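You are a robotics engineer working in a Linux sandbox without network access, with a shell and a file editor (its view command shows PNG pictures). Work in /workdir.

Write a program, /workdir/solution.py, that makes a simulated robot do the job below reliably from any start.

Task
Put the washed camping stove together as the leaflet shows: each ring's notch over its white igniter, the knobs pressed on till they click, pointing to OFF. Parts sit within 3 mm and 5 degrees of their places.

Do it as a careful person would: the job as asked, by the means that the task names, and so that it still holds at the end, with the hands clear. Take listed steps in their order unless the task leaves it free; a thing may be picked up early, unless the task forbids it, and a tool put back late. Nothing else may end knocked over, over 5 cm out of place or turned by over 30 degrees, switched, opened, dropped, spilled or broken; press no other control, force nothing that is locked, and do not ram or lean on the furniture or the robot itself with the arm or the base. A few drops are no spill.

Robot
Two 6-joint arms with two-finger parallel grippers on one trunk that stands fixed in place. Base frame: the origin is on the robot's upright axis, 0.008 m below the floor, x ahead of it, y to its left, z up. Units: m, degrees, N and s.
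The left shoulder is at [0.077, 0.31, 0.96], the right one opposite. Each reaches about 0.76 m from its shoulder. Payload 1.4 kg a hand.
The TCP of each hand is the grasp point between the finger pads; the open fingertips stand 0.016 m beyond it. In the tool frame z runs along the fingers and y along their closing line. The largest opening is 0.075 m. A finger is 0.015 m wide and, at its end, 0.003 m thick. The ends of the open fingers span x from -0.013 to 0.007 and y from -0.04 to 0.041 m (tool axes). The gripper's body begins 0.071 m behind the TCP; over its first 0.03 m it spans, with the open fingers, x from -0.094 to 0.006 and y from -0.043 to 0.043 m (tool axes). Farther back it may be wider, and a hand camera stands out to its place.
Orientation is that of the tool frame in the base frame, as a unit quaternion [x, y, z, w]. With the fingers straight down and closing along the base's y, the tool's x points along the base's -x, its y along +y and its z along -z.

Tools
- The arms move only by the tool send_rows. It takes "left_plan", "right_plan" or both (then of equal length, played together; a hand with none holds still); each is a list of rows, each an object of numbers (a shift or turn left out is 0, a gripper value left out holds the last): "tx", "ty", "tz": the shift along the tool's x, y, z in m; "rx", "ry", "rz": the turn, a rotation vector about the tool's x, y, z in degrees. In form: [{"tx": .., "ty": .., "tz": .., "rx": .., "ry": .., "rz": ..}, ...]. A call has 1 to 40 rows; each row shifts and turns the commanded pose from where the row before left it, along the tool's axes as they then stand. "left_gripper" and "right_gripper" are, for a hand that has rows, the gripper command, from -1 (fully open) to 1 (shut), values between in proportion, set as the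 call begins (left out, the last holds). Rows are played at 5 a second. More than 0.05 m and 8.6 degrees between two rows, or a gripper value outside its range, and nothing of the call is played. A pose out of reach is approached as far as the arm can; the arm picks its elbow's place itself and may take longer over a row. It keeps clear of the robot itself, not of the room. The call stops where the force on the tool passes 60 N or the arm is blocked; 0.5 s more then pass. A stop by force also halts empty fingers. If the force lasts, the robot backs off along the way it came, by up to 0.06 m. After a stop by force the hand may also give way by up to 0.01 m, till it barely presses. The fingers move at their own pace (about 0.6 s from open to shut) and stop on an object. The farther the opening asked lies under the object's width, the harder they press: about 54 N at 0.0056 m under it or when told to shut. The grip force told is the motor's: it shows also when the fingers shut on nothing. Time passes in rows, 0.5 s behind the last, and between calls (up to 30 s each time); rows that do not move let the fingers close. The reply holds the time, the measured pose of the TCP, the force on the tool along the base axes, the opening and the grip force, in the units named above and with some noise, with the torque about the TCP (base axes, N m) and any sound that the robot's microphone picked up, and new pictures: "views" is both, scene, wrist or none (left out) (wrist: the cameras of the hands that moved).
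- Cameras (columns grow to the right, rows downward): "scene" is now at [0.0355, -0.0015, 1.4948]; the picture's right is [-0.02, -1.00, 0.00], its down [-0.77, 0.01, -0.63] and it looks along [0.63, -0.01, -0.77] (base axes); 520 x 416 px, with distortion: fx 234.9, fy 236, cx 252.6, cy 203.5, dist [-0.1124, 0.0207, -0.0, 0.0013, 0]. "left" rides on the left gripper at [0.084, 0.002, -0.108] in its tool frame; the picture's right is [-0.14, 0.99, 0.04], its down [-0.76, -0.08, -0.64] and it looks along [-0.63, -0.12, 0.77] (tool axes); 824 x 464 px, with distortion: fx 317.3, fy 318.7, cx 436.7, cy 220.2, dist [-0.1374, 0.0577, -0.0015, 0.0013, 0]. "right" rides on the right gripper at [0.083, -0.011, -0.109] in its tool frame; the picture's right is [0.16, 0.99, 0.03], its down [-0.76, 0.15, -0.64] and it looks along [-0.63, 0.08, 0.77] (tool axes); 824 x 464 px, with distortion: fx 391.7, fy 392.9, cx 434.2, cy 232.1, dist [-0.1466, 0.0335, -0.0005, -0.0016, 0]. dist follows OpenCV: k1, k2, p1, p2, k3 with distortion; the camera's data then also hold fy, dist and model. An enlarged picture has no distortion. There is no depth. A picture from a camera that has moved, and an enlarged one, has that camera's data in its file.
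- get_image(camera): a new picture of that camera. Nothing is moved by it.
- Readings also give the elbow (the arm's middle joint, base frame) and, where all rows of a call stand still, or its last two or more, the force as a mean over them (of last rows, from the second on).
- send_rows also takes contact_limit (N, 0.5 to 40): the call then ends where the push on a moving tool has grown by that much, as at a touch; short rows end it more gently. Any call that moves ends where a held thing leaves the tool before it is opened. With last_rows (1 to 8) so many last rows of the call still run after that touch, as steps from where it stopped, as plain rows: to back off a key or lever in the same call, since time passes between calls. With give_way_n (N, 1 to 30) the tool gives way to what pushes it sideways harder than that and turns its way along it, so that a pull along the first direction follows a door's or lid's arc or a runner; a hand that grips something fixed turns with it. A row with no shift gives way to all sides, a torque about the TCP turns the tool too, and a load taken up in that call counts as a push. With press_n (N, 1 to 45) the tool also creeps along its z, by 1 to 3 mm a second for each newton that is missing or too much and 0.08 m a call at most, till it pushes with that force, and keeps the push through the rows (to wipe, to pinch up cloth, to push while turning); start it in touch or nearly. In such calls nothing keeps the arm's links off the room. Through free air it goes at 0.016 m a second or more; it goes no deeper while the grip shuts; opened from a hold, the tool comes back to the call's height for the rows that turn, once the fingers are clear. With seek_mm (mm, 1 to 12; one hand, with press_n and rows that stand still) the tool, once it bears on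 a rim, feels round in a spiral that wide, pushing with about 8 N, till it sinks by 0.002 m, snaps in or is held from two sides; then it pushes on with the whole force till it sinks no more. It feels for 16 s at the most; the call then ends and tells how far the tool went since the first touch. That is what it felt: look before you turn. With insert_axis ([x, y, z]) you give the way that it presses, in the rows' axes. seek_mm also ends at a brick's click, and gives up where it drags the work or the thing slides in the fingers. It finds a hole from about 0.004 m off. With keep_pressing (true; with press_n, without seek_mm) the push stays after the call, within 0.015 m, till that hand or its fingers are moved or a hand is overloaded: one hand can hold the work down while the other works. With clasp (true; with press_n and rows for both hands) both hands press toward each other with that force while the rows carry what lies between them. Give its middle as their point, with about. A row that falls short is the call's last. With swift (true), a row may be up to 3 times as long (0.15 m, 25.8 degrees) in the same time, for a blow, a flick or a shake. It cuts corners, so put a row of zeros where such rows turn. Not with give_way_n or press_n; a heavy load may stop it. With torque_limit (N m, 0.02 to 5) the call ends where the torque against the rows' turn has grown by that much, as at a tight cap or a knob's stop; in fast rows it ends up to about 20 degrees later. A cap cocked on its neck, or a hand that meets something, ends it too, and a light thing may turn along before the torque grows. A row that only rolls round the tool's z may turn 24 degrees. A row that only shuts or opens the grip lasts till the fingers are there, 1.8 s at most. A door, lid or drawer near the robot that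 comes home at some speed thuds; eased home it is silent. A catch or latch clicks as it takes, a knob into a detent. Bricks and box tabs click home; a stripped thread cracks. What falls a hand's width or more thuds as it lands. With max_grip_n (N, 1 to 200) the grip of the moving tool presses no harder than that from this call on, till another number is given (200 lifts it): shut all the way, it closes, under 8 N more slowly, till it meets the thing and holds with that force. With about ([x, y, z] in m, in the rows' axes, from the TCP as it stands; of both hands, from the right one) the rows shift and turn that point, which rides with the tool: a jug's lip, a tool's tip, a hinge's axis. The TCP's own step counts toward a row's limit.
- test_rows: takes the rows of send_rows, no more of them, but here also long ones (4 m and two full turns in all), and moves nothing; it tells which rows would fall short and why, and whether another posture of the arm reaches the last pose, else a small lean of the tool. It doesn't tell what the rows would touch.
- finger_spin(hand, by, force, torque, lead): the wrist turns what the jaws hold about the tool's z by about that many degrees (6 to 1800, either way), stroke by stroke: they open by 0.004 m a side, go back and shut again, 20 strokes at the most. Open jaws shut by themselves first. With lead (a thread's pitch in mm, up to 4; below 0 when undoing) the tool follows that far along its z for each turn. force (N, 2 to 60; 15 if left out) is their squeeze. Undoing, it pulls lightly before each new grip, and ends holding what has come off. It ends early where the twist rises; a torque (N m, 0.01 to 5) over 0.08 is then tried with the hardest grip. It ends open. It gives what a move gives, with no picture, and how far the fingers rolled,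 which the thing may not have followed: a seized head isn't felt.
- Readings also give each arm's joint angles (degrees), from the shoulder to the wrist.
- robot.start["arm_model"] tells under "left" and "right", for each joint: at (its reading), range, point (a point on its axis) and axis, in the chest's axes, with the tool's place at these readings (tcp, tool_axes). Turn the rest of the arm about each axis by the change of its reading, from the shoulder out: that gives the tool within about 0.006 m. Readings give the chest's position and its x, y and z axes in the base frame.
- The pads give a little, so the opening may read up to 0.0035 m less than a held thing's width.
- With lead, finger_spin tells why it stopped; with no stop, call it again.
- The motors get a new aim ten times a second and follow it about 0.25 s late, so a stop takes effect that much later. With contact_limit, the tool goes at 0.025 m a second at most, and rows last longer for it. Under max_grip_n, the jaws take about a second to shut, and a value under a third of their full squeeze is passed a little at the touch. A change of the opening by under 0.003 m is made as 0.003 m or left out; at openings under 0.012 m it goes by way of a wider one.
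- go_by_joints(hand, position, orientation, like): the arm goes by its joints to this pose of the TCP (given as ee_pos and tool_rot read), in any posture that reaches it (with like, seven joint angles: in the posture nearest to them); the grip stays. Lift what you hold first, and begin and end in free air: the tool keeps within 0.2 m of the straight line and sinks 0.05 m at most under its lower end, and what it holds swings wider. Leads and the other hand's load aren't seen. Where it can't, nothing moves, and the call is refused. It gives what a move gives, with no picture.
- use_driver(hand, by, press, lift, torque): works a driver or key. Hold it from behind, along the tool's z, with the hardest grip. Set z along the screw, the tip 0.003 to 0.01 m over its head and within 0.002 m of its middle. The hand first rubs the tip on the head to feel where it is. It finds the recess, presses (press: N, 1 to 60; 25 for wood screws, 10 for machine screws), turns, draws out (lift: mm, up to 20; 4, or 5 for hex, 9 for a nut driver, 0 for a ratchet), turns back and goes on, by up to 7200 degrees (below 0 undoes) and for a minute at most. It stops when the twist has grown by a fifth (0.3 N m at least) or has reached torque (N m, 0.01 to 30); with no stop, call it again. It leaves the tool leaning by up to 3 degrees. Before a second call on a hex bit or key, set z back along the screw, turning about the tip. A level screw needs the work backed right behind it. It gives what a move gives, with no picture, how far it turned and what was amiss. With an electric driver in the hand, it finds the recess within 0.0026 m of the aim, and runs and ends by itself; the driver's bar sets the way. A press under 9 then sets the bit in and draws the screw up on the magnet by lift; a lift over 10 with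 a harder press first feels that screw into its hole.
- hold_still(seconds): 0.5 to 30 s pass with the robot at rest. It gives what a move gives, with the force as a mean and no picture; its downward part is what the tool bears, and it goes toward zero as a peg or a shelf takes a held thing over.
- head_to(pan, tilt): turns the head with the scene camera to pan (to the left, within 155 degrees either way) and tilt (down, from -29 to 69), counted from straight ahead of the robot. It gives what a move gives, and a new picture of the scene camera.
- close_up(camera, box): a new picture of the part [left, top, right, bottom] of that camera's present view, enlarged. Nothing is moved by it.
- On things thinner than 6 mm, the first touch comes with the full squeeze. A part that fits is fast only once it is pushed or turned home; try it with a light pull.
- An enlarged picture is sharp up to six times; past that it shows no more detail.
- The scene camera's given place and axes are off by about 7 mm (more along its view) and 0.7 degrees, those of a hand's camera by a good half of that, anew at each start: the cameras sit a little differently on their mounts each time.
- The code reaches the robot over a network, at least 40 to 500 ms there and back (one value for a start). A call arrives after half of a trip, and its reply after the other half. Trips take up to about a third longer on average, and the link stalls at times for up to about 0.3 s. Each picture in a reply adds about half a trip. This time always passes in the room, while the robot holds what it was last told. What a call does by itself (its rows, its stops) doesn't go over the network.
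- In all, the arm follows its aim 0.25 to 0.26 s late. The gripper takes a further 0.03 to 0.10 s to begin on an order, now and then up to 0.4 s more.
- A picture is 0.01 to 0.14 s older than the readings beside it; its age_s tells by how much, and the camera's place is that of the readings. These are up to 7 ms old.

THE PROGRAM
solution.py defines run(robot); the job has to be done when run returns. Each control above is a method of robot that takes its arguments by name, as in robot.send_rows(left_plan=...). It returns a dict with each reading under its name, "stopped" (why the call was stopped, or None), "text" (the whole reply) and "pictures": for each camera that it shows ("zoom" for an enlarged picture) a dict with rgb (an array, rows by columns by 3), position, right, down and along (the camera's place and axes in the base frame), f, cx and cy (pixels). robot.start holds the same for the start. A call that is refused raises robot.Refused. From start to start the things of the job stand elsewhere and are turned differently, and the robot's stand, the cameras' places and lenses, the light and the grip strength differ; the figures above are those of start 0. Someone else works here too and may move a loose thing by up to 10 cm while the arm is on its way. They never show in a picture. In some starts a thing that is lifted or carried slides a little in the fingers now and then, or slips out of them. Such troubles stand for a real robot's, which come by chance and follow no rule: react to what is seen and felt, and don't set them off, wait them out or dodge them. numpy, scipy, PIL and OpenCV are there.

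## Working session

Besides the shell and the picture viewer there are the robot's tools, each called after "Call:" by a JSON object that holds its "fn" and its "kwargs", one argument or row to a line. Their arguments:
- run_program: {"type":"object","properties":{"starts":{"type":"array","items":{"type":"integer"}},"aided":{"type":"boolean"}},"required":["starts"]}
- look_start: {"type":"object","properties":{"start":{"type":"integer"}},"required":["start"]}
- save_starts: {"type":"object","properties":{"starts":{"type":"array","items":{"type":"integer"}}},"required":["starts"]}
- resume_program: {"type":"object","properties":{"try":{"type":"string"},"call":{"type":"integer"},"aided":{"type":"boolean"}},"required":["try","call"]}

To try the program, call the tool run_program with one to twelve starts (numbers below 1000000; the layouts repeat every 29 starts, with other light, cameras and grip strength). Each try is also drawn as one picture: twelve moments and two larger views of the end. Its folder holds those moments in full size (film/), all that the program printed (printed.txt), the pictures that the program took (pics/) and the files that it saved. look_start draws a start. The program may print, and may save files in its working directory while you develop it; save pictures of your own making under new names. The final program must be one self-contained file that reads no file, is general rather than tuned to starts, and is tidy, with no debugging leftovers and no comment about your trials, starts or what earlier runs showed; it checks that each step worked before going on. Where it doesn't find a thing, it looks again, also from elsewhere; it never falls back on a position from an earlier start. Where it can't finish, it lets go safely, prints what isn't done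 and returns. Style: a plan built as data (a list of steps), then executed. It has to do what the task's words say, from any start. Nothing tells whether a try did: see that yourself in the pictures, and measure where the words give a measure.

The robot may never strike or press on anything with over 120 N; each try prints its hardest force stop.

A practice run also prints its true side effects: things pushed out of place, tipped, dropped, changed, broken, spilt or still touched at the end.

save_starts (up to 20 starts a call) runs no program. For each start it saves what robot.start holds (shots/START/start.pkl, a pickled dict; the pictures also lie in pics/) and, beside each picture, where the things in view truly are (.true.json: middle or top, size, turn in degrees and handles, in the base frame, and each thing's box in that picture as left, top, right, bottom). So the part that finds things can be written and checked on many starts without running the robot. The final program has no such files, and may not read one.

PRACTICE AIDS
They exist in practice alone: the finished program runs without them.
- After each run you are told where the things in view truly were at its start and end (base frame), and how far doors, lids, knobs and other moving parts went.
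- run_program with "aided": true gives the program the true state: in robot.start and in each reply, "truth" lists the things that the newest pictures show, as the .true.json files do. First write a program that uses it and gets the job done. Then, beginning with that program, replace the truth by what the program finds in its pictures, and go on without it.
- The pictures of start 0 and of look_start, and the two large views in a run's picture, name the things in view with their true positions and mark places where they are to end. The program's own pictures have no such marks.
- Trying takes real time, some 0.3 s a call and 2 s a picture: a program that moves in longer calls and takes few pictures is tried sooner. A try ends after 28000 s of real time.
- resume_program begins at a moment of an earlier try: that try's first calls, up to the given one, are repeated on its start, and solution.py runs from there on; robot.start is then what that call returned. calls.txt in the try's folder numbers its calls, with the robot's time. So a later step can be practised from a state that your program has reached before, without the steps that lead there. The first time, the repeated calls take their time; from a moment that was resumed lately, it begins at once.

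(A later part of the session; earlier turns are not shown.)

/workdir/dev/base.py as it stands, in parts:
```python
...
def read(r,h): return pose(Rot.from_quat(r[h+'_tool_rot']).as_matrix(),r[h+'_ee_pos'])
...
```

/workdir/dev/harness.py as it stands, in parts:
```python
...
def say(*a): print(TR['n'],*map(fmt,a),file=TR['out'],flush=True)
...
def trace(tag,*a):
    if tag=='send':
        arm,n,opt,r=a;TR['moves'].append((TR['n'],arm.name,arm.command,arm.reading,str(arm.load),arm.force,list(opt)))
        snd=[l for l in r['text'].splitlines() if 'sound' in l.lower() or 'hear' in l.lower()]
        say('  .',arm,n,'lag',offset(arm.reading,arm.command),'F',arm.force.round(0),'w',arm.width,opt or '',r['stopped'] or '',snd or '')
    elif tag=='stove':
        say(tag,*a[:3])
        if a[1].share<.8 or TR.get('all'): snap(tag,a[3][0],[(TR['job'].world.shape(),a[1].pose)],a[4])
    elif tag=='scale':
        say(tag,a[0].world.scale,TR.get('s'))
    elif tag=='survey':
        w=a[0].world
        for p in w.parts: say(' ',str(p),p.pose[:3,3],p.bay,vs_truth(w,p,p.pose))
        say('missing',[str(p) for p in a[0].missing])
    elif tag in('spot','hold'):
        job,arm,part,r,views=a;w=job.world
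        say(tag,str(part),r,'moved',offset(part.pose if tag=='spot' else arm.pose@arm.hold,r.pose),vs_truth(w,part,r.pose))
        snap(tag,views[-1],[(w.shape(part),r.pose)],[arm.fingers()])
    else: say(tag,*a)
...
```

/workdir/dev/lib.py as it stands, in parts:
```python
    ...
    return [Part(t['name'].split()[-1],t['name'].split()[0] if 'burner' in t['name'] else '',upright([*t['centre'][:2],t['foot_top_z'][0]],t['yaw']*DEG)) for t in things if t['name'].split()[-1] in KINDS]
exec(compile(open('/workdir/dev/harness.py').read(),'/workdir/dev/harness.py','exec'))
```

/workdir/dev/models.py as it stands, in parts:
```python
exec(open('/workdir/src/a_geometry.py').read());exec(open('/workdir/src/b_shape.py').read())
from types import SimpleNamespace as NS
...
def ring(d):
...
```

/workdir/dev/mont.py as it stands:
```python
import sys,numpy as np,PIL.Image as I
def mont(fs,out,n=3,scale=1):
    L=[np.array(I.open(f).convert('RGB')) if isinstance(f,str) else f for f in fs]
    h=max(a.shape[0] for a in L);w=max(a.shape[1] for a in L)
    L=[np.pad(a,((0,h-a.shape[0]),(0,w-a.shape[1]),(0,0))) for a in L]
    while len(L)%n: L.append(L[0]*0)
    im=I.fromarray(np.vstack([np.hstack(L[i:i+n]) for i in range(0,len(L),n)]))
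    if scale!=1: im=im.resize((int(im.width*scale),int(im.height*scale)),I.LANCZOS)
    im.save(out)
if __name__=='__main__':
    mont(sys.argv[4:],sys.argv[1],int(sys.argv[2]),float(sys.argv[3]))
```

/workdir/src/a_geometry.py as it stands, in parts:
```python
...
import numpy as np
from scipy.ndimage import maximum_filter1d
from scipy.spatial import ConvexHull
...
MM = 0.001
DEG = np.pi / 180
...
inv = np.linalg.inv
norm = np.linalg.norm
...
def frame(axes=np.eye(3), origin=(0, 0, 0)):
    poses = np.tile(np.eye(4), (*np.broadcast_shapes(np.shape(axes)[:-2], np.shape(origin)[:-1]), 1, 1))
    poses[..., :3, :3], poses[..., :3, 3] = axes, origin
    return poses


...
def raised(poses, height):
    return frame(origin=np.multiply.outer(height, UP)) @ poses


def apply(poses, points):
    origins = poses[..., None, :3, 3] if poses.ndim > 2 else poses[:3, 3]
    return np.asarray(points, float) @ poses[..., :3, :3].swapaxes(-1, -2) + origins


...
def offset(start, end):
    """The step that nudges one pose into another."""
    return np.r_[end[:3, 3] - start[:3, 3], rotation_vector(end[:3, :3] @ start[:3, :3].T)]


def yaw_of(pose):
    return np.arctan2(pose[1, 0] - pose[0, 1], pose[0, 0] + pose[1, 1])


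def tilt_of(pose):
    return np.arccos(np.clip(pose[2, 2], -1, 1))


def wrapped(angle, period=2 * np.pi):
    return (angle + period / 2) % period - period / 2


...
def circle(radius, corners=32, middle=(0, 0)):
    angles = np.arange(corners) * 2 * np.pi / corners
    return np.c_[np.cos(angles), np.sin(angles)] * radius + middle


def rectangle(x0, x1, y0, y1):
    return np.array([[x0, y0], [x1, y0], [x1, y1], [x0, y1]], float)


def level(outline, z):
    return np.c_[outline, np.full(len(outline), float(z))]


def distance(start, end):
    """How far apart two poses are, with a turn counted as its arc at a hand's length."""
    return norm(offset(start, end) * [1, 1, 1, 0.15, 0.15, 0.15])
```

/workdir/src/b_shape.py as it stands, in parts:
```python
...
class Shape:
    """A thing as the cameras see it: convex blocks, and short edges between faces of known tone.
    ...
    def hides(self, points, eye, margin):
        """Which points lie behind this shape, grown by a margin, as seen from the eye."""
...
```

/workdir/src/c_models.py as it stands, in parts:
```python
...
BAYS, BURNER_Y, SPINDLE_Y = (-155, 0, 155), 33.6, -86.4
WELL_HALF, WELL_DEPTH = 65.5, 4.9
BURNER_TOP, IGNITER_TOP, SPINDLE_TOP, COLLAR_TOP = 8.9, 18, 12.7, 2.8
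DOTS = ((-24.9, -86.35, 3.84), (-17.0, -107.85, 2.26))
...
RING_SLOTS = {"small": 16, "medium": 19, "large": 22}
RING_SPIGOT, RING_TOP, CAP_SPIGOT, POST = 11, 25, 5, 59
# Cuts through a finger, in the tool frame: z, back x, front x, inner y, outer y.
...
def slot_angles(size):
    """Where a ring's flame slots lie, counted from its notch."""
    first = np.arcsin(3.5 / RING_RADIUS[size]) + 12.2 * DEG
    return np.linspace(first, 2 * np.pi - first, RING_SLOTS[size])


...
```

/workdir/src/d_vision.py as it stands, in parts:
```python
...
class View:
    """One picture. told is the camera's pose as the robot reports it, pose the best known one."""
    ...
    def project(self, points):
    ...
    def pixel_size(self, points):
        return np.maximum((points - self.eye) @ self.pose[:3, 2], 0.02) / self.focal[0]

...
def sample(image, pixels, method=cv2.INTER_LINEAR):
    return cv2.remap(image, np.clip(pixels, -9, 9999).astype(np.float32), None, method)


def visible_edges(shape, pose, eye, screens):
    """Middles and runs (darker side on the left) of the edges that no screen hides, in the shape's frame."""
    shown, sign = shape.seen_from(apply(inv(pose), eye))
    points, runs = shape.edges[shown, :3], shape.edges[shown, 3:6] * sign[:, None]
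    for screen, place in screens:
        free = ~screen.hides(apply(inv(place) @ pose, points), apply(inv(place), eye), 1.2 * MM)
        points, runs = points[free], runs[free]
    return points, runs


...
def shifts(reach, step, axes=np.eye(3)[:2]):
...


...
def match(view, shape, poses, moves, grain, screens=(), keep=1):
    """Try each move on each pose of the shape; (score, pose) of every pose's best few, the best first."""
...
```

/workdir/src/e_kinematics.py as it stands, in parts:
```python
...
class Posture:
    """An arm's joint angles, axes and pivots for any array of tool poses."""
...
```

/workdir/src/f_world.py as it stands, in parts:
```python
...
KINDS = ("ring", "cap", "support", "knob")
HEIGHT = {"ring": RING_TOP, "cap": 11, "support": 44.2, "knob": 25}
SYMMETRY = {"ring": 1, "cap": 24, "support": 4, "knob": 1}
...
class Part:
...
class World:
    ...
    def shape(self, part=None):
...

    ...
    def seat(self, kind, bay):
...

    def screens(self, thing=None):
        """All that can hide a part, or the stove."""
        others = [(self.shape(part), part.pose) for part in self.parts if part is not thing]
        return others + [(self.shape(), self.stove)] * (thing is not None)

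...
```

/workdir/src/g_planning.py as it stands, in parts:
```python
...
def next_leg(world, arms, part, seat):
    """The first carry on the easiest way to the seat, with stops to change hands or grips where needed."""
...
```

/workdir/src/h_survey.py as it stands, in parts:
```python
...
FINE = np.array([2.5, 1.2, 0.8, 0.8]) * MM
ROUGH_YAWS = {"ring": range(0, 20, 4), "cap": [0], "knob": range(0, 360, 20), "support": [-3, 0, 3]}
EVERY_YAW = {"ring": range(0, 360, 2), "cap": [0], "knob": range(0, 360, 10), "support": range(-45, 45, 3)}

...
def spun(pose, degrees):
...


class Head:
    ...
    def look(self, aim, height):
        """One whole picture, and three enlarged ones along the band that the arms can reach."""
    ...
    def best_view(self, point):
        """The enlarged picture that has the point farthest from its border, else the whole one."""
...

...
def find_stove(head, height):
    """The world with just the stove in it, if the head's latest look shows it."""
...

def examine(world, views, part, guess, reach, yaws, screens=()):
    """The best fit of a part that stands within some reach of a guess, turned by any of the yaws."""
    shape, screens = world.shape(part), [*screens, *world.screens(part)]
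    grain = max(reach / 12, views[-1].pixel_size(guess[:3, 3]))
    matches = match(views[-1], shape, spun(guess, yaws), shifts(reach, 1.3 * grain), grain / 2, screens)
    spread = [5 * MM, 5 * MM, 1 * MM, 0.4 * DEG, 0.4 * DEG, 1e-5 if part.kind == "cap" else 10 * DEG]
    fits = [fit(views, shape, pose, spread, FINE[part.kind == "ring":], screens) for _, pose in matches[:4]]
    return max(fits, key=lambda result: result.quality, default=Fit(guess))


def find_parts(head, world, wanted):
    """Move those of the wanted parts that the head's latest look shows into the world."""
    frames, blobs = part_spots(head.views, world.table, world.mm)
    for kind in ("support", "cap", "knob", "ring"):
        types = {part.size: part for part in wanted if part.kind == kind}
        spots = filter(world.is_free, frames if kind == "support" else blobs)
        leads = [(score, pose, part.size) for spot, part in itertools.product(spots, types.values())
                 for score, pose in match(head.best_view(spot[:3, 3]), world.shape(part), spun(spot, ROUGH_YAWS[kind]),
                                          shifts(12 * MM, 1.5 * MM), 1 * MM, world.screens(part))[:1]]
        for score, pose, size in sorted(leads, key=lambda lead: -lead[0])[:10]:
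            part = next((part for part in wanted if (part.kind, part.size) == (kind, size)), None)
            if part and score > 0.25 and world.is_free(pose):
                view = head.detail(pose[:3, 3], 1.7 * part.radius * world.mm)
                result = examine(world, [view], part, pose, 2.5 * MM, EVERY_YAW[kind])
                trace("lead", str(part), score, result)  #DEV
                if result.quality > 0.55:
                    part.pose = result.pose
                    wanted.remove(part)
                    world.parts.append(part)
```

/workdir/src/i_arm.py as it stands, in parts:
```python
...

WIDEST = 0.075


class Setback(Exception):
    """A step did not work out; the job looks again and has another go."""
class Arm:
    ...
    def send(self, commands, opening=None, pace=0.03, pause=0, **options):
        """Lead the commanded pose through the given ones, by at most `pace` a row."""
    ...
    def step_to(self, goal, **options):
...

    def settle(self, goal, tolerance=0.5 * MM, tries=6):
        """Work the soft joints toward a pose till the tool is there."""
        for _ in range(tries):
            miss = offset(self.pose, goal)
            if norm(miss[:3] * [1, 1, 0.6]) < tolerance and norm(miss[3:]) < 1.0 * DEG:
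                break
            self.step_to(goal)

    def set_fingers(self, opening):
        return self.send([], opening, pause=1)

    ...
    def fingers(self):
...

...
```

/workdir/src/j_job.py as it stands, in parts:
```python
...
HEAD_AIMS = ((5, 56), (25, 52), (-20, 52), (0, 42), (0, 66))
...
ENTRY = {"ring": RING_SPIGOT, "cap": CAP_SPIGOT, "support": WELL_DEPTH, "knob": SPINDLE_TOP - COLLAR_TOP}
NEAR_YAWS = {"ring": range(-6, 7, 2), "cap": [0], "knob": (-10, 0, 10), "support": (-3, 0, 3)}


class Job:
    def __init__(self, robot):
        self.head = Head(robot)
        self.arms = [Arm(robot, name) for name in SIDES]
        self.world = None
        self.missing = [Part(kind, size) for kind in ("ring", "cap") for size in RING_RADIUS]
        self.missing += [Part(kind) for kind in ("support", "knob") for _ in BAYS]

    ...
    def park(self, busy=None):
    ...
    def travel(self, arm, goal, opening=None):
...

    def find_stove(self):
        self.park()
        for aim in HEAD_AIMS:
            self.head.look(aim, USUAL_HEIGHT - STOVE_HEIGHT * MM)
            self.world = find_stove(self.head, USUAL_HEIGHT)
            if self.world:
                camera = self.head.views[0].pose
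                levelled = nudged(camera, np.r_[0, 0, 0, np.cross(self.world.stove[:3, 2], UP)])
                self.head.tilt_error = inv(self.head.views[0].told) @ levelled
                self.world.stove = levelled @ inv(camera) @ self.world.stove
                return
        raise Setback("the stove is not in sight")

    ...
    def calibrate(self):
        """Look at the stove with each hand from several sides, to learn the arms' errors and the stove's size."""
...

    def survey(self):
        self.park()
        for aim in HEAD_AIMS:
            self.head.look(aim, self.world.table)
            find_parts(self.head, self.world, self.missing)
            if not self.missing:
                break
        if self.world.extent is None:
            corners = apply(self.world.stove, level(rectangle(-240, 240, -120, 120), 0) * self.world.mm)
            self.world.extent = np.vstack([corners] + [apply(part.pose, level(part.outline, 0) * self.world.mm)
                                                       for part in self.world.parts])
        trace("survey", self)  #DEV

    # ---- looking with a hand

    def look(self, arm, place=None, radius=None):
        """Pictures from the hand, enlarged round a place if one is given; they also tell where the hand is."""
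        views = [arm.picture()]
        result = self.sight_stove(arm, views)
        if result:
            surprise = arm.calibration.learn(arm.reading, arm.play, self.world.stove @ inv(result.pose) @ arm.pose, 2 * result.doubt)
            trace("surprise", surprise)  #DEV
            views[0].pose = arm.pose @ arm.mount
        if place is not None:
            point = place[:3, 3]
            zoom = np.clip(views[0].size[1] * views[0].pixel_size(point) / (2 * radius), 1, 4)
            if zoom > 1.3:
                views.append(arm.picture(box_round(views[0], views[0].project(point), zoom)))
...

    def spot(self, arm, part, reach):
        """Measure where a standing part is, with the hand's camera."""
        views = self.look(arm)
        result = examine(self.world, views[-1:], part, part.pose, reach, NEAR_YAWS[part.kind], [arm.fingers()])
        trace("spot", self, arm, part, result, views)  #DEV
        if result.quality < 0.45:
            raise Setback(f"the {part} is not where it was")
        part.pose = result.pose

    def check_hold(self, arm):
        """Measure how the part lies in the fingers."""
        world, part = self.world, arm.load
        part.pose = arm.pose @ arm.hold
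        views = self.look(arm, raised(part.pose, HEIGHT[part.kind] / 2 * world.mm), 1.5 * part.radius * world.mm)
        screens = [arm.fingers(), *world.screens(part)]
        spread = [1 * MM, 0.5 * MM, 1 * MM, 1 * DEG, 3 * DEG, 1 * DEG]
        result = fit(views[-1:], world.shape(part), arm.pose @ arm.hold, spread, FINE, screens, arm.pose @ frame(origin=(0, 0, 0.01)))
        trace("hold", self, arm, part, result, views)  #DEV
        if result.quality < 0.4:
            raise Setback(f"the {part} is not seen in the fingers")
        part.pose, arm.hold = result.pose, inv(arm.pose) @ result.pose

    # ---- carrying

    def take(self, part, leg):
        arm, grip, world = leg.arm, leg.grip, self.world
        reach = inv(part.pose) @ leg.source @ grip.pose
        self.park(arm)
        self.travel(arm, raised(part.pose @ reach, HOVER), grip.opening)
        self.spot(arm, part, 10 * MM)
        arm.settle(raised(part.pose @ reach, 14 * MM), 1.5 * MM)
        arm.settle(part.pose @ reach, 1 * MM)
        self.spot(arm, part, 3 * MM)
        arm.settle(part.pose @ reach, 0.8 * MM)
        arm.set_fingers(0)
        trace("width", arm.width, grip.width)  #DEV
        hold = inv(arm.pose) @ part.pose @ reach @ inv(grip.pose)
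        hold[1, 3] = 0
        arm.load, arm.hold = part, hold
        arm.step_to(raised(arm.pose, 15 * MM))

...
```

View /workdir/v/a.png

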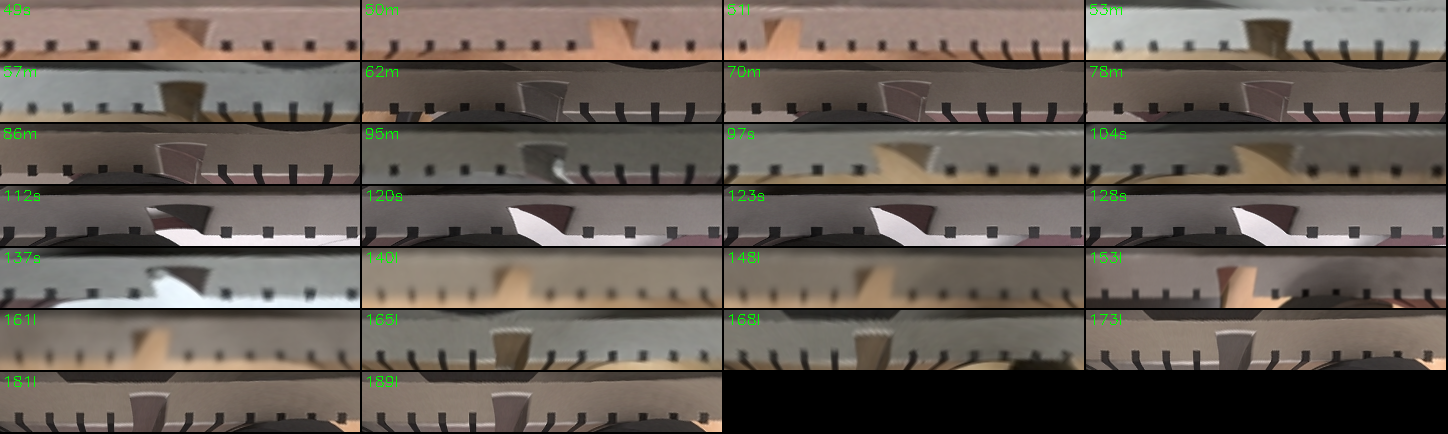

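```bash
cd /workdir && python - <<'E'
p='src/a_geometry.py';s=open(p).read()
s=s.replace("from scipy.ndimage import maximum_filter1d","from scipy.ndimage import maximum_filter1d, median_filter, uniform_filter1d");open(p,'w').write(s)
p='src/d_vision.py';s=open(p).read()
s=s.replace('''def visible_edges(shape, pose, eye, screens):''','''def in_sight(points, eye, screens):
    free = np.ones(len(points), bool)
    for screen, place in screens:
        free &= ~screen.hides(apply(inv(place), points), apply(inv(place), eye), 1.2 * MM)
    return free


def visible_edges(shape, pose, eye, screens):''')
s=s.replace('''    for screen, place in screens:
        free = ~screen.hides(apply(inv(place) @ pose, points), apply(inv(place), eye), 1.2 * MM)
        points, runs = points[free], runs[free]
    return points, runs
''','''    free = in_sight(apply(pose, points), eye, screens)
    return points[free], runs[free]
''')
open(p,'w').write(s)
p='src/h_survey.py';s=open(p).read()
s=s.replace('''def examine(''','''def notch_scores(view, ring, pose, mm, screens):
    """For each degree round a ring, counted from its -y, how much its plain top face looks cut there."""
    rims = np.vstack([level(circle(ring.radius - inset, 360), RING_TOP) for inset in (3.2, 4.2, 5.2)])
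    points = apply(spun(pose, -90), rims * mm)
    colours = sample(view.rgb, view.project(points).reshape(3, 360, 2)).astype(float)
    usual = median_filter(colours, (1, 61, 1), mode="wrap")
    odd = np.minimum(norm(colours - usual, axis=2) / (norm(usual, axis=2) + 30), 0.2)
    odd *= in_sight(points, view.eye, screens).reshape(3, 360)
    return uniform_filter1d(odd.mean(0), round(NOTCH / (ring.radius - 4.2) / DEG), mode="wrap")


def examine(''')
open(p,'w').write(s)
p='src/c_models.py';s=open(p).read()
s=s.replace("RING_SPIGOT, RING_TOP, CAP_SPIGOT, POST = 11, 25, 5, 59","RING_SPIGOT, RING_TOP, NOTCH, CAP_SPIGOT, POST = 11, 25, 7, 5, 59").replace("np.arcsin(3.5 /","np.arcsin(NOTCH / 2 /")
open(p,'w').write(s)
E
cat > dev/t2.py <<'E'
from lib import *
G=pickle.load(open('/workdir/v/rings.pkl','rb'));rows=[]
def S(d): s=Shape();s.__dict__=d;return s
for n,size,sc,rgb,vd,pose,scr in G:
    v=View.__new__(View);v.__dict__=dict(vd,rgb=rgb,cache={})
    s=notch_scores(v,Part('ring',size),pose,sc*MM,[(S(a),b) for a,b in scr]);i=s.argmax()
    far=abs(wrapped(np.arange(360)-i,360))>30
    print(n,size,wrapped(i,360),s[i].round(3),s[far].max().round(3),end=' | ')
E
cd dev; python t2.py
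```

```text
49 small 0.0 0.138 0.014 | 50 medium 37.0 0.134 0.015 | 51 large -61.0 0.145 0.015 | 53 medium 0.0 0.2 0.019 | 57 medium 1.0 0.2 0.026 | 62 medium 2.0 0.121 0.026 | 70 medium 2.0 0.076 0.033 | 78 medium -3.0 0.074 0.026 | 86 medium -3.0 0.075 0.027 | 95 medium 1.0 0.197 0.018 | 97 small 3.0 0.165 0.013 | 104 small -2.0 0.187 0.032 | 112 small 1.0 0.192 0.03 | 120 small -1.0 0.198 0.039 | 123 small 0.0 0.197 0.04 | 128 small -1.0 0.199 0.041 | 137 small 1.0 0.18 0.022 | 140 large -16.0 0.134 0.013 | 148 large -15.0 0.17 0.029 | 153 large -14.0 0.185 0.097 | 161 large -15.0 0.174 0.035 | 165 large -14.0 0.199 0.012 | 168 large -15.0 0.141 0.019 | 173 large -15.0 0.179 0.043 | 181 large -15.0 0.179 0.031 | 189 large -15.0 0.176 0.035 | 
```

```bash
cd /workdir/dev && cat > t3.py <<'E'
from lib import *
M=pickle.load(open(glob.glob('/workdir/runs/013*')[0]+'/moves.pkl','rb'))
M=[m for m in M if m[1]=='left']
C=Posture(1,np.array([m[2] for m in M])).angles/DEG;R=Posture(1,np.array([m[3] for m in M])).angles/DEG
f=lambda a:' '.join(f'{x:6.2f}' for x in a)
for i in range(9,50): print(M[i][0],'dC',f(C[i]-C[i-1]),'| dR',f(R[i]-R[i-1]),'| lag',f(C[i]-R[i]))
E
python t3.py
```

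```text
54 dC  -0.72   3.20   1.53  -4.80   0.23  -0.52 | dR  -0.69   3.30   1.22  -4.83   0.10  -0.14 | lag  -0.48   0.19   0.31  -0.32   0.21  -0.46
55 dC  -0.14  -0.02   0.33  -0.12   0.25  -0.36 | dR  -0.27   0.11   0.18   0.10   0.23  -0.16 | lag  -0.35   0.06   0.47  -0.54   0.22  -0.66
56 dC   0.12   2.95   1.08  -4.23   0.01  -0.20 | dR   0.18   2.68   1.25  -4.27   0.02  -0.42 | lag  -0.41   0.32   0.30  -0.50   0.21  -0.45
58 dC   0.00   0.00   0.00   0.00   0.00   0.00 | dR  -0.21   0.08   0.04  -0.13   0.33  -0.21 | lag  -0.20   0.25   0.26  -0.36  -0.11  -0.24
59 dC   0.00  -3.29  -0.99   4.28   0.00   0.00 | dR   0.19  -3.03  -0.27   3.79  -0.19   0.06 | lag  -0.39  -0.01  -0.47   0.13   0.08  -0.30
60 dC  20.97  41.74 -87.11  38.38  17.59 -145.36 | dR  20.52  41.37 -87.72  38.68  17.33 -145.36 | lag   0.06   0.36   0.14  -0.17   0.33  -0.30
63 dC   0.30   0.97   2.86  -3.65   0.17  -0.04 | dR   0.22   1.17   2.55  -3.45   0.39  -0.19 | lag   0.14   0.16   0.45  -0.37   0.11  -0.15
64 dC   0.09  -0.36   0.60  -0.41  -0.10   0.16 | dR   0.17  -0.03   0.86  -0.49  -0.03   0.04 | lag   0.06  -0.18   0.19  -0.30   0.04  -0.03
65 dC  -0.08  -0.34  -0.24   0.05  -0.07   0.13 | dR  -0.11   0.13  -0.62   0.42   0.16  -0.00 | lag   0.10  -0.65   0.56  -0.67  -0.19   0.10
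66 dC  -0.08  -0.47   0.36  -0.36  -0.23   0.12 | dR  -0.16  -0.24   0.19  -0.34  -0.09   0.02 | lag   0.18  -0.88   0.73  -0.69  -0.33   0.19
67 dC  -0.03  -0.23   0.15  -0.00  -0.15   0.09 | dR   0.25  -0.14   0.16  -0.07  -0.40   0.23 | lag  -0.10  -0.97   0.72  -0.62  -0.09   0.06
68 dC  -0.06  -0.09  -0.00   0.06   0.27  -0.11 | dR  -0.07  -0.25   0.22  -0.21   0.35  -0.09 | lag  -0.09  -0.81   0.50  -0.34  -0.17   0.04
71 dC  -0.09   0.33  -0.48   0.36  -0.09  -0.09 | dR  -0.14  -0.08   0.05  -0.00  -0.10   0.01 | lag  -0.04  -0.41  -0.03   0.02  -0.17  -0.06
72 dC  -0.09   0.16  -0.30   0.28  -0.03  -0.03 | dR  -0.05   0.01  -0.02   0.01   0.01  -0.05 | lag  -0.08  -0.25  -0.32   0.28  -0.20  -0.04
73 dC  -0.05   0.15  -0.28   0.26  -0.04   0.02 | dR   0.00   0.00   0.00   0.00   0.00   0.00 | lag  -0.13  -0.10  -0.60   0.54  -0.24  -0.02
74 dC  -0.05   0.16  -0.28   0.26  -0.04   0.02 | dR   0.01   0.11  -0.93   0.96  -0.31   0.03 | lag  -0.18  -0.05   0.04  -0.15   0.03  -0.03
75 dC  -0.05   0.05   0.66  -0.70   0.27  -0.00 | dR  -0.01   0.05   0.10  -0.25   0.04  -0.00 | lag  -0.22  -0.06   0.60  -0.60   0.26  -0.03
76 dC  -0.04   0.00   0.54  -0.44   0.23  -0.00 | dR  -0.05  -0.01   1.19  -0.92   0.39   0.06 | lag  -0.22  -0.04  -0.04  -0.13   0.09  -0.09
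79 dC  -0.06   0.09  -0.66   0.53  -0.15  -0.12 | dR  -0.13   0.16  -0.48   0.45  -0.02  -0.14 | lag  -0.15  -0.11  -0.23  -0.05  -0.04  -0.06
80 dC   0.07  -0.14  -0.04  -0.07  -0.12   0.04 | dR   0.02  -0.14  -0.16  -0.11  -0.10   0.04 | lag  -0.09  -0.11  -0.11  -0.01  -0.06  -0.07
81 dC   0.07  -0.00   0.11   0.05  -0.02  -0.00 | dR   0.07   0.01  -0.06   0.05   0.00  -0.09 | lag  -0.09  -0.12   0.06  -0.01  -0.09   0.01
82 dC   0.07  -0.01   0.17  -0.00  -0.03   0.09 | dR   0.04  -0.10   0.79  -0.34  -0.03   0.17 | lag  -0.06  -0.03  -0.56   0.33  -0.08  -0.07
83 dC   0.07   0.10  -0.63   0.34   0.01  -0.09 | dR   0.07   0.07  -0.80   0.61   0.04  -0.08 | lag  -0.06  -0.00  -0.39   0.05  -0.11  -0.08
84 dC   0.08   0.01   0.19  -0.28  -0.03  -0.01 | dR   0.11   0.01  -0.05   0.03  -0.01   0.01 | lag  -0.09  -0.00  -0.15  -0.26  -0.13  -0.10
87 dC   0.04   0.31   0.34  -0.54  -0.12  -0.07 | dR   0.03  -0.12   0.55  -0.87  -0.19  -0.11 | lag  -0.08   0.43  -0.37   0.07  -0.06  -0.05
88 dC   0.02   0.24   0.45  -0.33   0.17   0.15 | dR  -0.28   0.22   0.30  -0.24   0.04   0.02 | lag   0.21   0.46  -0.22  -0.02   0.07   0.07
89 dC   0.07   0.18   0.58  -0.68   0.12   0.12 | dR   0.29   0.36   0.42  -0.56  -0.00   0.12 | lag  -0.01   0.28  -0.06  -0.13   0.19   0.08
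90 dC   0.00   0.05   0.82  -1.01   0.13   0.01 | dR   0.01   0.39  -0.04  -0.47   0.04   0.03 | lag  -0.02  -0.06   0.79  -0.68   0.29   0.06
91 dC  -0.01  -0.16   1.23  -1.09   0.10  -0.02 | dR  -0.02  -0.52   1.96  -1.78   0.12   0.11 | lag  -0.02   0.29   0.06   0.01   0.27  -0.08
92 dC  -0.02   0.36  -0.67   0.62  -0.01  -0.14 | dR   0.04   0.07  -0.02   0.11   0.08  -0.13 | lag  -0.07   0.59  -0.58   0.53   0.18  -0.09
93 dC   0.00   0.00   0.00   0.00   0.00   0.00 | dR   0.00   0.12  -0.27   0.22  -0.16   0.05 | lag  -0.07   0.47  -0.32   0.31   0.34  -0.13
94 dC   0.00  -1.30  -4.48   5.78   0.00   0.00 | dR  -0.05  -0.43  -4.38   5.73   0.15   0.05 | lag  -0.02  -0.40  -0.41   0.36   0.19  -0.18
96 dC -58.16 -13.28  35.77 -22.44  -0.48  -3.08 | dR -57.89 -14.11  35.11 -21.55  -0.51  -3.17 | lag  -0.30   0.43   0.24  -0.53   0.22  -0.10
98 dC  -0.25   2.30   1.16  -3.31   0.02  -0.00 | dR  -0.21   2.26   1.08  -3.48   0.04  -0.08 | lag  -0.34   0.47   0.32  -0.36   0.20  -0.02
99 dC  -0.10  -0.03   0.27   0.02   0.08   0.09 | dR  -0.16   0.15   0.58  -0.32   0.04   0.16 | lag  -0.28   0.30   0.01  -0.02   0.24  -0.09
100 dC   0.05  -0.16  -0.31   0.33   0.05  -0.07 | dR   0.05  -0.06  -0.20   0.51   0.06  -0.08 | lag  -0.27   0.20  -0.11  -0.19   0.24  -0.08
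101 dC   0.06  -0.10  -0.11  -0.19  -0.00   0.01 | dR  -0.04   0.06  -0.27  -0.34   0.14   0.01 | lag  -0.18   0.04   0.05  -0.04   0.09  -0.08
102 dC   0.06   1.46   0.92  -2.22  -0.15  -0.01 | dR  -0.05   1.05   0.74  -1.94   0.02  -0.03 | lag  -0.07   0.46   0.23  -0.32  -0.08  -0.06
103 dC   0.08   0.43   0.16  -0.27  -0.17   0.01 | dR   0.04   0.50   0.28  -0.39  -0.13   0.01 | lag  -0.04   0.39   0.11  -0.20  -0.12  -0.06
105 dC   0.10   0.04  -0.30   0.26  -0.09  -0.06 | dR   0.11   0.07  -0.10   0.16  -0.19   0.09 | lag  -0.05   0.36  -0.09  -0.10  -0.02  -0.20
106 dC   0.10  -0.07  -0.09   0.01   0.20  -0.07 | dR   0.09  -0.06   0.04  -0.12   0.03  -0.36 | lag  -0.03   0.35  -0.22   0.02   0.15   0.08
```

```bash
cd /workdir && python - <<'E'
p='src/h_survey.py';s=open(p).read()
a=s.index('def notch_scores');b=s.index('def find_parts')
s=s[:a]+'''def notch_bearing(view, ring, pose, mm, screens):
    """How many degrees round from a ring's -y its plain top face looks cut."""
    rims = np.vstack([level(circle(ring.radius - inset, 360), RING_TOP) for inset in (3.2, 4.2, 5.2)])
    points = apply(spun(pose, -90), rims * mm)
    colours = sample(view.rgb, view.project(points).reshape(3, 360, 2)).astype(float)
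    usual = median_filter(colours, (1, 61, 1), mode="wrap")
    odd = np.minimum(norm(colours - usual, axis=2) / (norm(usual, axis=2) + 30), 0.2)
    odd *= in_sight(points, view.eye, screens).reshape(3, 360)
    return wrapped(uniform_filter1d(odd.mean(0), round(NOTCH / (ring.radius - 4.2) / DEG), mode="wrap").argmax(), 360)


def best_fit(world, view, part, starts, slack, screens):
    """The best of the fits from several starts; slack is how far they may be off in height (mm) and tilt (degrees)."""
    spread = [5 * MM, 5 * MM, slack[0] * MM, slack[1] * DEG, slack[1] * DEG, 1e-5 if part.kind == "cap" else 10 * DEG]

    def fit_from(pose):
        return fit([view], world.shape(part), pose, spread, FINE[part.kind == "ring":], screens, about=pose)

    best = max(map(fit_from, starts), key=lambda result: result.quality, default=Fit(part.pose))
    if part.kind == "ring" and best.quality > 0.4:
        bearing = notch_bearing(view, part, best.pose, world.mm, screens)
        if abs(bearing) > 7:
            turned = max(map(fit_from, spun(best.pose, [bearing - 2, bearing + 2])), key=lambda result: result.quality)
            trace("notch", bearing, best, turned)  #DEV
            best = turned if turned.quality > best.quality - 0.05 else best
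    return best


def examine(world, view, part, guess, reach, yaws, slack=(1, 0.4), screens=()):
    """The best fit of a part that stands within some reach of a guess, turned by any of the yaws."""
    screens, grain = [*screens, *world.screens(part)], max(reach / 12, view.pixel_size(guess[:3, 3]))
    matches = match(view, world.shape(part), spun(guess, yaws), shifts(reach, 1.3 * grain), grain / 2, screens)
    return best_fit(world, view, part, [pose for _, pose in matches[:4]], slack, screens)


'''+s[b:].replace("examine(world, [view]","examine(world, view")
s=s.replace('''EVERY_YAW =''','''NEAR_YAWS = {"ring": range(-6, 7, 2), "cap": [0], "knob": [-10, 0, 10], "support": [-3, 0, 3]}
EVERY_YAW =''')
open(p,'w').write(s)
p='src/c_models.py';s=open(p).read()
s=s.replace("= 8.9, 18, 12.7, 2.8","= 7.6, 18, 12.7, 2.8");open(p,'w').write(s)

p='src/i_arm.py';s=open(p).read()
a=s.index('    def settle');b=s.index('    def set_fingers')
s=s[:a]+'''    def settle(self, goal, tolerance, tries=5):
        """Work the soft joints toward a pose till the tool is over it; its height matters less."""
        for _ in range(tries):
            miss = offset(self.pose, goal)
            if norm(miss[:2]) < tolerance and abs(miss[2]) < 2.5 * MM and norm(miss[3:]) < 0.8 * DEG:
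                break
            self.step_to(goal)

    def lower(self, goal, stride):
        """Go down to a pose in strides, till the tool is there or bears on something; returns the height left."""
        for _ in range(20):
            height = self.pose[2, 3] - goal[2, 3]
            if height < 0.7 * MM or self.reading[2, 3] - self.command[2, 3] > BEARING:
                break
            self.step_to(raised(goal, height - np.clip(height, 1.5 * MM, stride)))
            trace("down", offset(goal, self.pose))  #DEV
        return self.pose[2, 3] - goal[2, 3]

    def press(self, force, **options):
        """Push straight down."""
        return self.send([], pause=8, press_n=force, insert_axis=(-self.pose[2, :3]).tolist(), **options)

'''+s[b:]
s=s.replace("WIDEST = 0.075\n","WIDEST = 0.075\nBEARING = 8 * MM         # a tool that stays this far above its command is held up by more than friction\n")
open(p,'w').write(s)

p='src/j_job.py';s=open(p).read()
s=s.replace('''NEAR_YAWS = {"ring": range(-6, 7, 2), "cap": [0], "knob": (-10, 0, 10), "support": (-3, 0, 3)}\n''','')
a=s.index('    def survey');b=s.index('    # ---- looking with a hand')
s=s[:a]+'''    def survey(self):
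        """Look over the table with the hands out of the way, and find anew whatever is not where it was."""
        world, head = self.world, self.head
        self.park()
        head.look(self.aims[0], world.table)
        for part in list(world.parts):
            if not world.is_covered(part):
                result = examine(world, head.best_view(part.pose[:3, 3]), part, part.pose, 3 * MM, NEAR_YAWS[part.kind])
                trace("still", str(part), result, offset(part.pose, result.pose))  #DEV
                if result.quality < 0.45:
                    world.parts.remove(part)
                    self.missing.append(part)
                    part.bay = None
        for aim in self.aims:
            if self.missing:
                if aim != head.aim:
                    head.look(aim, world.table)
                find_parts(head, world, self.missing)
        if world.extent is None:
            corners = apply(world.stove, level(rectangle(-240, 240, -120, 120), 0) * world.mm)
            world.extent = np.vstack([corners] + [apply(part.pose, level(part.outline, 0) * world.mm)
                                                  for part in world.parts])
        trace("survey", self)  #DEV
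        if self.missing:
            raise Setback("not in sight: " + ", ".join(map(str, self.missing)))

'''+s[b:]
s=s.replace('''        self.world = None
''','''        self.world, self.aims = None, list(HEAD_AIMS)
''').replace('''                self.world.stove = levelled @ inv(camera) @ self.world.stove
''','''                self.world.stove = levelled @ inv(camera) @ self.world.stove
                self.aims.sort(key=lambda other: other != aim)
''')
a=s.index('    def spot(')
s=s[:a]+'''    def spot(self, arm, part, reach):
        """Measure where a standing part is, with the hand's camera."""
        views = self.look(arm)
        result = examine(self.world, views[-1], part, part.pose, reach, NEAR_YAWS[part.kind], (3, 1.5), [arm.fingers()])
        trace("spot", self, arm, part, result, views)  #DEV
        if result.quality < 0.45:
            raise Setback(f"the {part} is not where it was")
        part.pose = result.pose

    def check_hold(self, arm):
        """Measure how the part lies in the fingers."""
        world, part = self.world, arm.load
        part.pose = arm.pose @ arm.hold
        views = self.look(arm, raised(part.pose, HEIGHT[part.kind] / 2 * world.mm), 1.5 * part.radius * world.mm)
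        screens = [arm.fingers(), *world.screens(part)]
        spread = [1 * MM, 0.5 * MM, 1 * MM, 1 * DEG, 3 * DEG, 1 * DEG]
        result = fit(views[-1:], world.shape(part), arm.pose @ arm.hold, spread, FINE, screens, arm.pose @ frame(origin=(0, 0, 0.01)))
        trace("hold", self, arm, part, result, views)  #DEV
        if result.quality < 0.4:
            raise Setback(f"the {part} is not seen in the fingers")
        part.pose, arm.hold = result.pose, inv(arm.pose) @ result.pose

    # ---- carrying

    def take(self, part, leg):
        arm, grip = leg.arm, leg.grip
        reach = inv(part.pose) @ leg.source @ grip.pose
        self.park(arm)
        self.travel(arm, raised(part.pose @ reach, HOVER), grip.opening)
        self.spot(arm, part, 10 * MM)
        arm.settle(raised(part.pose @ reach, 16 * MM), 1.5 * MM)
        if arm.lower(part.pose @ reach, 12 * MM) > 3 * MM:
            raise Setback(f"the fingers don't get down to the {part}")
        self.spot(arm, part, 3 * MM)
        arm.settle(part.pose @ reach, 1.5 * MM)
        arm.set_fingers(0)
        trace("width", arm.width, grip.width)  #DEV
        if not -4 * MM < arm.width - grip.width < 1.5 * MM:
            raise Setback(f"the fingers have not closed squarely on the {part}")
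        hold = inv(arm.pose) @ part.pose @ reach @ inv(grip.pose)
        hold[1, 3] = 0
        arm.load, arm.hold = part, hold
        arm.step_to(raised(arm.pose, 15 * MM))

    def insert(self, arm, part, seat):
        above = raised(seat, ENTRY[part.kind] * self.world.mm + 4 * MM)
        for _ in range(3):
            arm.settle(above @ inv(arm.hold), 1 * MM)
            before = arm.pose @ arm.hold
            self.check_hold(arm)
            if distance(before, part.pose) < 1.5 * MM:
                break
        arm.settle(above @ inv(arm.hold), 0.8 * MM)
        left = arm.lower(seat @ inv(arm.hold), 4 * MM)
        if left > ENTRY[part.kind] * self.world.mm - 2.5 * MM:
            reply = arm.press(8, seek_mm=4)
            trace("seek", reply["text"], offset(seat, arm.pose @ arm.hold))  #DEV
        if part.kind == "knob":
            reply = arm.press(40)
            trace("press", reply["text"], offset(seat, arm.pose @ arm.hold))  #DEV

    def stand(self, part, leg):
        arm, goal = leg.arm, leg.goal
        self.travel(arm, raised(goal, HOVER) @ inv(arm.hold))
        self.check_hold(arm)
        if leg.last:
            self.insert(arm, part, goal)
        else:
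            arm.lower(raised(goal, -1 * MM) @ inv(arm.hold), 12 * MM)
        arm.set_fingers(leg.grip.opening)
        arm.load, part.pose = None, goal
        arm.step_to(raised(arm.pose, HOVER))
        self.spot(arm, part, 4 * MM)

    def fit_part(self, part, bay):
        world = self.world
        for _ in range(4):
            leg = next_leg(world, self.arms, part, world.seat(part.kind, bay))
            if leg is None:
                raise Setback(f"no way to carry the {part} to its place")
            trace("leg", str(part), bay, leg)  #DEV
            self.take(part, leg)
            self.stand(part, leg)
            if leg.last:
                trace("seated", str(part), offset(leg.goal, part.pose), world.is_seated(part, bay))  #DEV
            if world.is_seated(part, bay):
                part.bay = bay
                return
        raise Setback(f"the {part} does not go into its place")

    def fit_all(self, kind):
        world = self.world
        loose = [part for part in world.parts if part.kind == kind and part.bay is None]
        loose.sort(key=lambda part: world.sizes.index(part.size) if part.size else -part.pose[1, 3])
        for part, bay in sorted(zip(loose, world.empty_bays(kind)), key=lambda pair: pair[0].pose[0, 3]):
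            self.fit_part(part, bay)

    def let_go(self):
        for arm in self.arms:
            if distance(arm.reading, arm.rest) > 0.05:
                if arm.load and arm.width > 3 * MM:
                    arm.lower(raised(arm.pose, -0.1), 12 * MM)
                arm.set_fingers(min(arm.width + 10 * MM, WIDEST))
                arm.load = None
                arm.step_to(raised(arm.pose, HOVER))


def run(robot):
    job = Job(robot)
    job.find_stove()
    job.calibrate()
    for kind in KINDS:
        for attempt in range(3):
            try:
                job.survey()
                job.fit_all(kind)
                break
            except Setback as setback:
                trace("SETBACK", setback)  #DEV
                print(setback)
                job.let_go()
    job.survey()
'''
open(p,'w').write(s)
p='src/f_world.py';s=open(p).read()
s=s.replace('''    def screens(self''','''    def empty_bays(self, kind):
        return [bay for bay in range(len(BAYS)) if not any((part.kind, part.bay) == (kind, bay) for part in self.parts)]

    def is_covered(self, part):
        return part.kind == "ring" and part.bay is not None and part.bay not in self.empty_bays("cap")

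    def is_seated(self, part, bay):
        miss = inv(self.seat(part.kind, bay)) @ part.pose
        turn = 0 if part.kind == "cap" else wrapped(yaw_of(miss), 2 * np.pi / SYMMETRY[part.kind])
        return norm(miss[:2, 3]) < 2.5 * MM and abs(miss[2, 3]) < 2 * MM and tilt_of(miss) < 3 * DEG and abs(turn) < 4 * DEG

    def screens(self''')
open(p,'w').write(s)
p='dev/harness.py';s=open(p).read()
s=s.replace("for p in w.parts: say(' ',","for p in w.parts: say('  :',")
open(p,'w').write(s)
E
cat > dev/tr.sh <<'E'
#!/bin/bash
# usage: tr.sh runglob pattern
for d in /workdir/runs/$1*; do echo "== $(basename $d)"; grep -E "${2:-^[0-9]+ (leg|seated|SETBACK|seek|press|notch|scale|Trace)}" $d/trace.txt | cut -c1-${3:-170}; done
E
chmod +x dev/tr.sh; cd dev && python -c "import lib"
```

```text
(no output)
```

Call:
{"fn": "run_program", "kwargs": {
  "starts": [25],
  "aided": true
}}

```text
start 25: the program ran to its end; ended at 666 s after 527 calls; force stops 1, the hardest at 92 N; side effects: none; picture: runs/014_start25/film.png
truly, at the start (base frame, m): medium burner ring middle [0.304, 0.278, 0.751], turned 107.0 degrees; medium burner cap middle [0.371, -0.15, 0.744], turned 135.0 degrees; pan support middle [0.385, 0.615, 0.761], turned 179.0 degrees; small burner ring middle [0.347, -0.003, 0.751], turned 39.0 degrees; small burner cap middle [0.3, 0.374, 0.744], turned -79.0 degrees; pan support middle [0.639, 0.578, 0.761], turned 98.0 degrees; large burner ring middle [0.438, -0.302, 0.751], turned 88.0 degrees; large burner cap middle [0.328, 0.081, 0.744], turned -45.0 degrees; pan support middle [0.648, -0.145, 0.761], turned -27.0 degrees; stove knob middle [0.298, 0.434, 0.751], turned 113.0 degrees; stove knob middle [0.319, -0.109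, 0.751], turned 71.0 degrees; stove knob middle [0.457, -0.081, 0.751], turned 104.0 degrees; camping stove middle [0.529, 0.23, 0.776], turned -86.0 degrees
truly, at the end (base frame, m): medium burner ring middle [0.542, 0.39, 0.806], turned -86.0 degrees; medium burner cap middle [0.543, 0.389, 0.818], turned -161.0 degrees; pan support middle [0.543, 0.39, 0.814], turned -176.0 degrees; small burner ring middle [0.552, 0.232, 0.806], turned -86.0 degrees; small burner cap middle [0.552, 0.231, 0.818], turned -16.0 degrees; pan support middle [0.552, 0.231, 0.814], turned 94.0 degrees; large burner ring middle [0.564, 0.074, 0.806], turned -86.0 degrees; large burner cap middle [0.564, 0.074, 0.818], turned -87.0 degrees; pan support middle [0.564, 0.074, 0.814], turned 4.0 degrees; stove knob middle [0.419, 0.381, 0.812], turned -83.0 degrees; stove knob middle [0.448, 0.261, 0.809], turned 82.0 degrees; stove knob middle [0.457, -0.149, 0.751], turned 97.0 degrees
the left arm was stopped: stopped in row 15 (left hand): the held thing left the tool; the commanded pose is now the measured one
the knob is not where it was
not in sight: knob
 dev_run
    try: (main or run)(r)
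         ~~~~~~~~~~~~~^^^
  File "/workdir/src/j_job.py", line 260, in run
    job.survey()
    ~~~~~~~~~~^^
  File "/workdir/src/j_job.py", line 120, in survey
    raise Setback("not in sight: " + ", ".join(map(str, self.missing)))
lib.Setback: not in sight: knob

cpu 75
```

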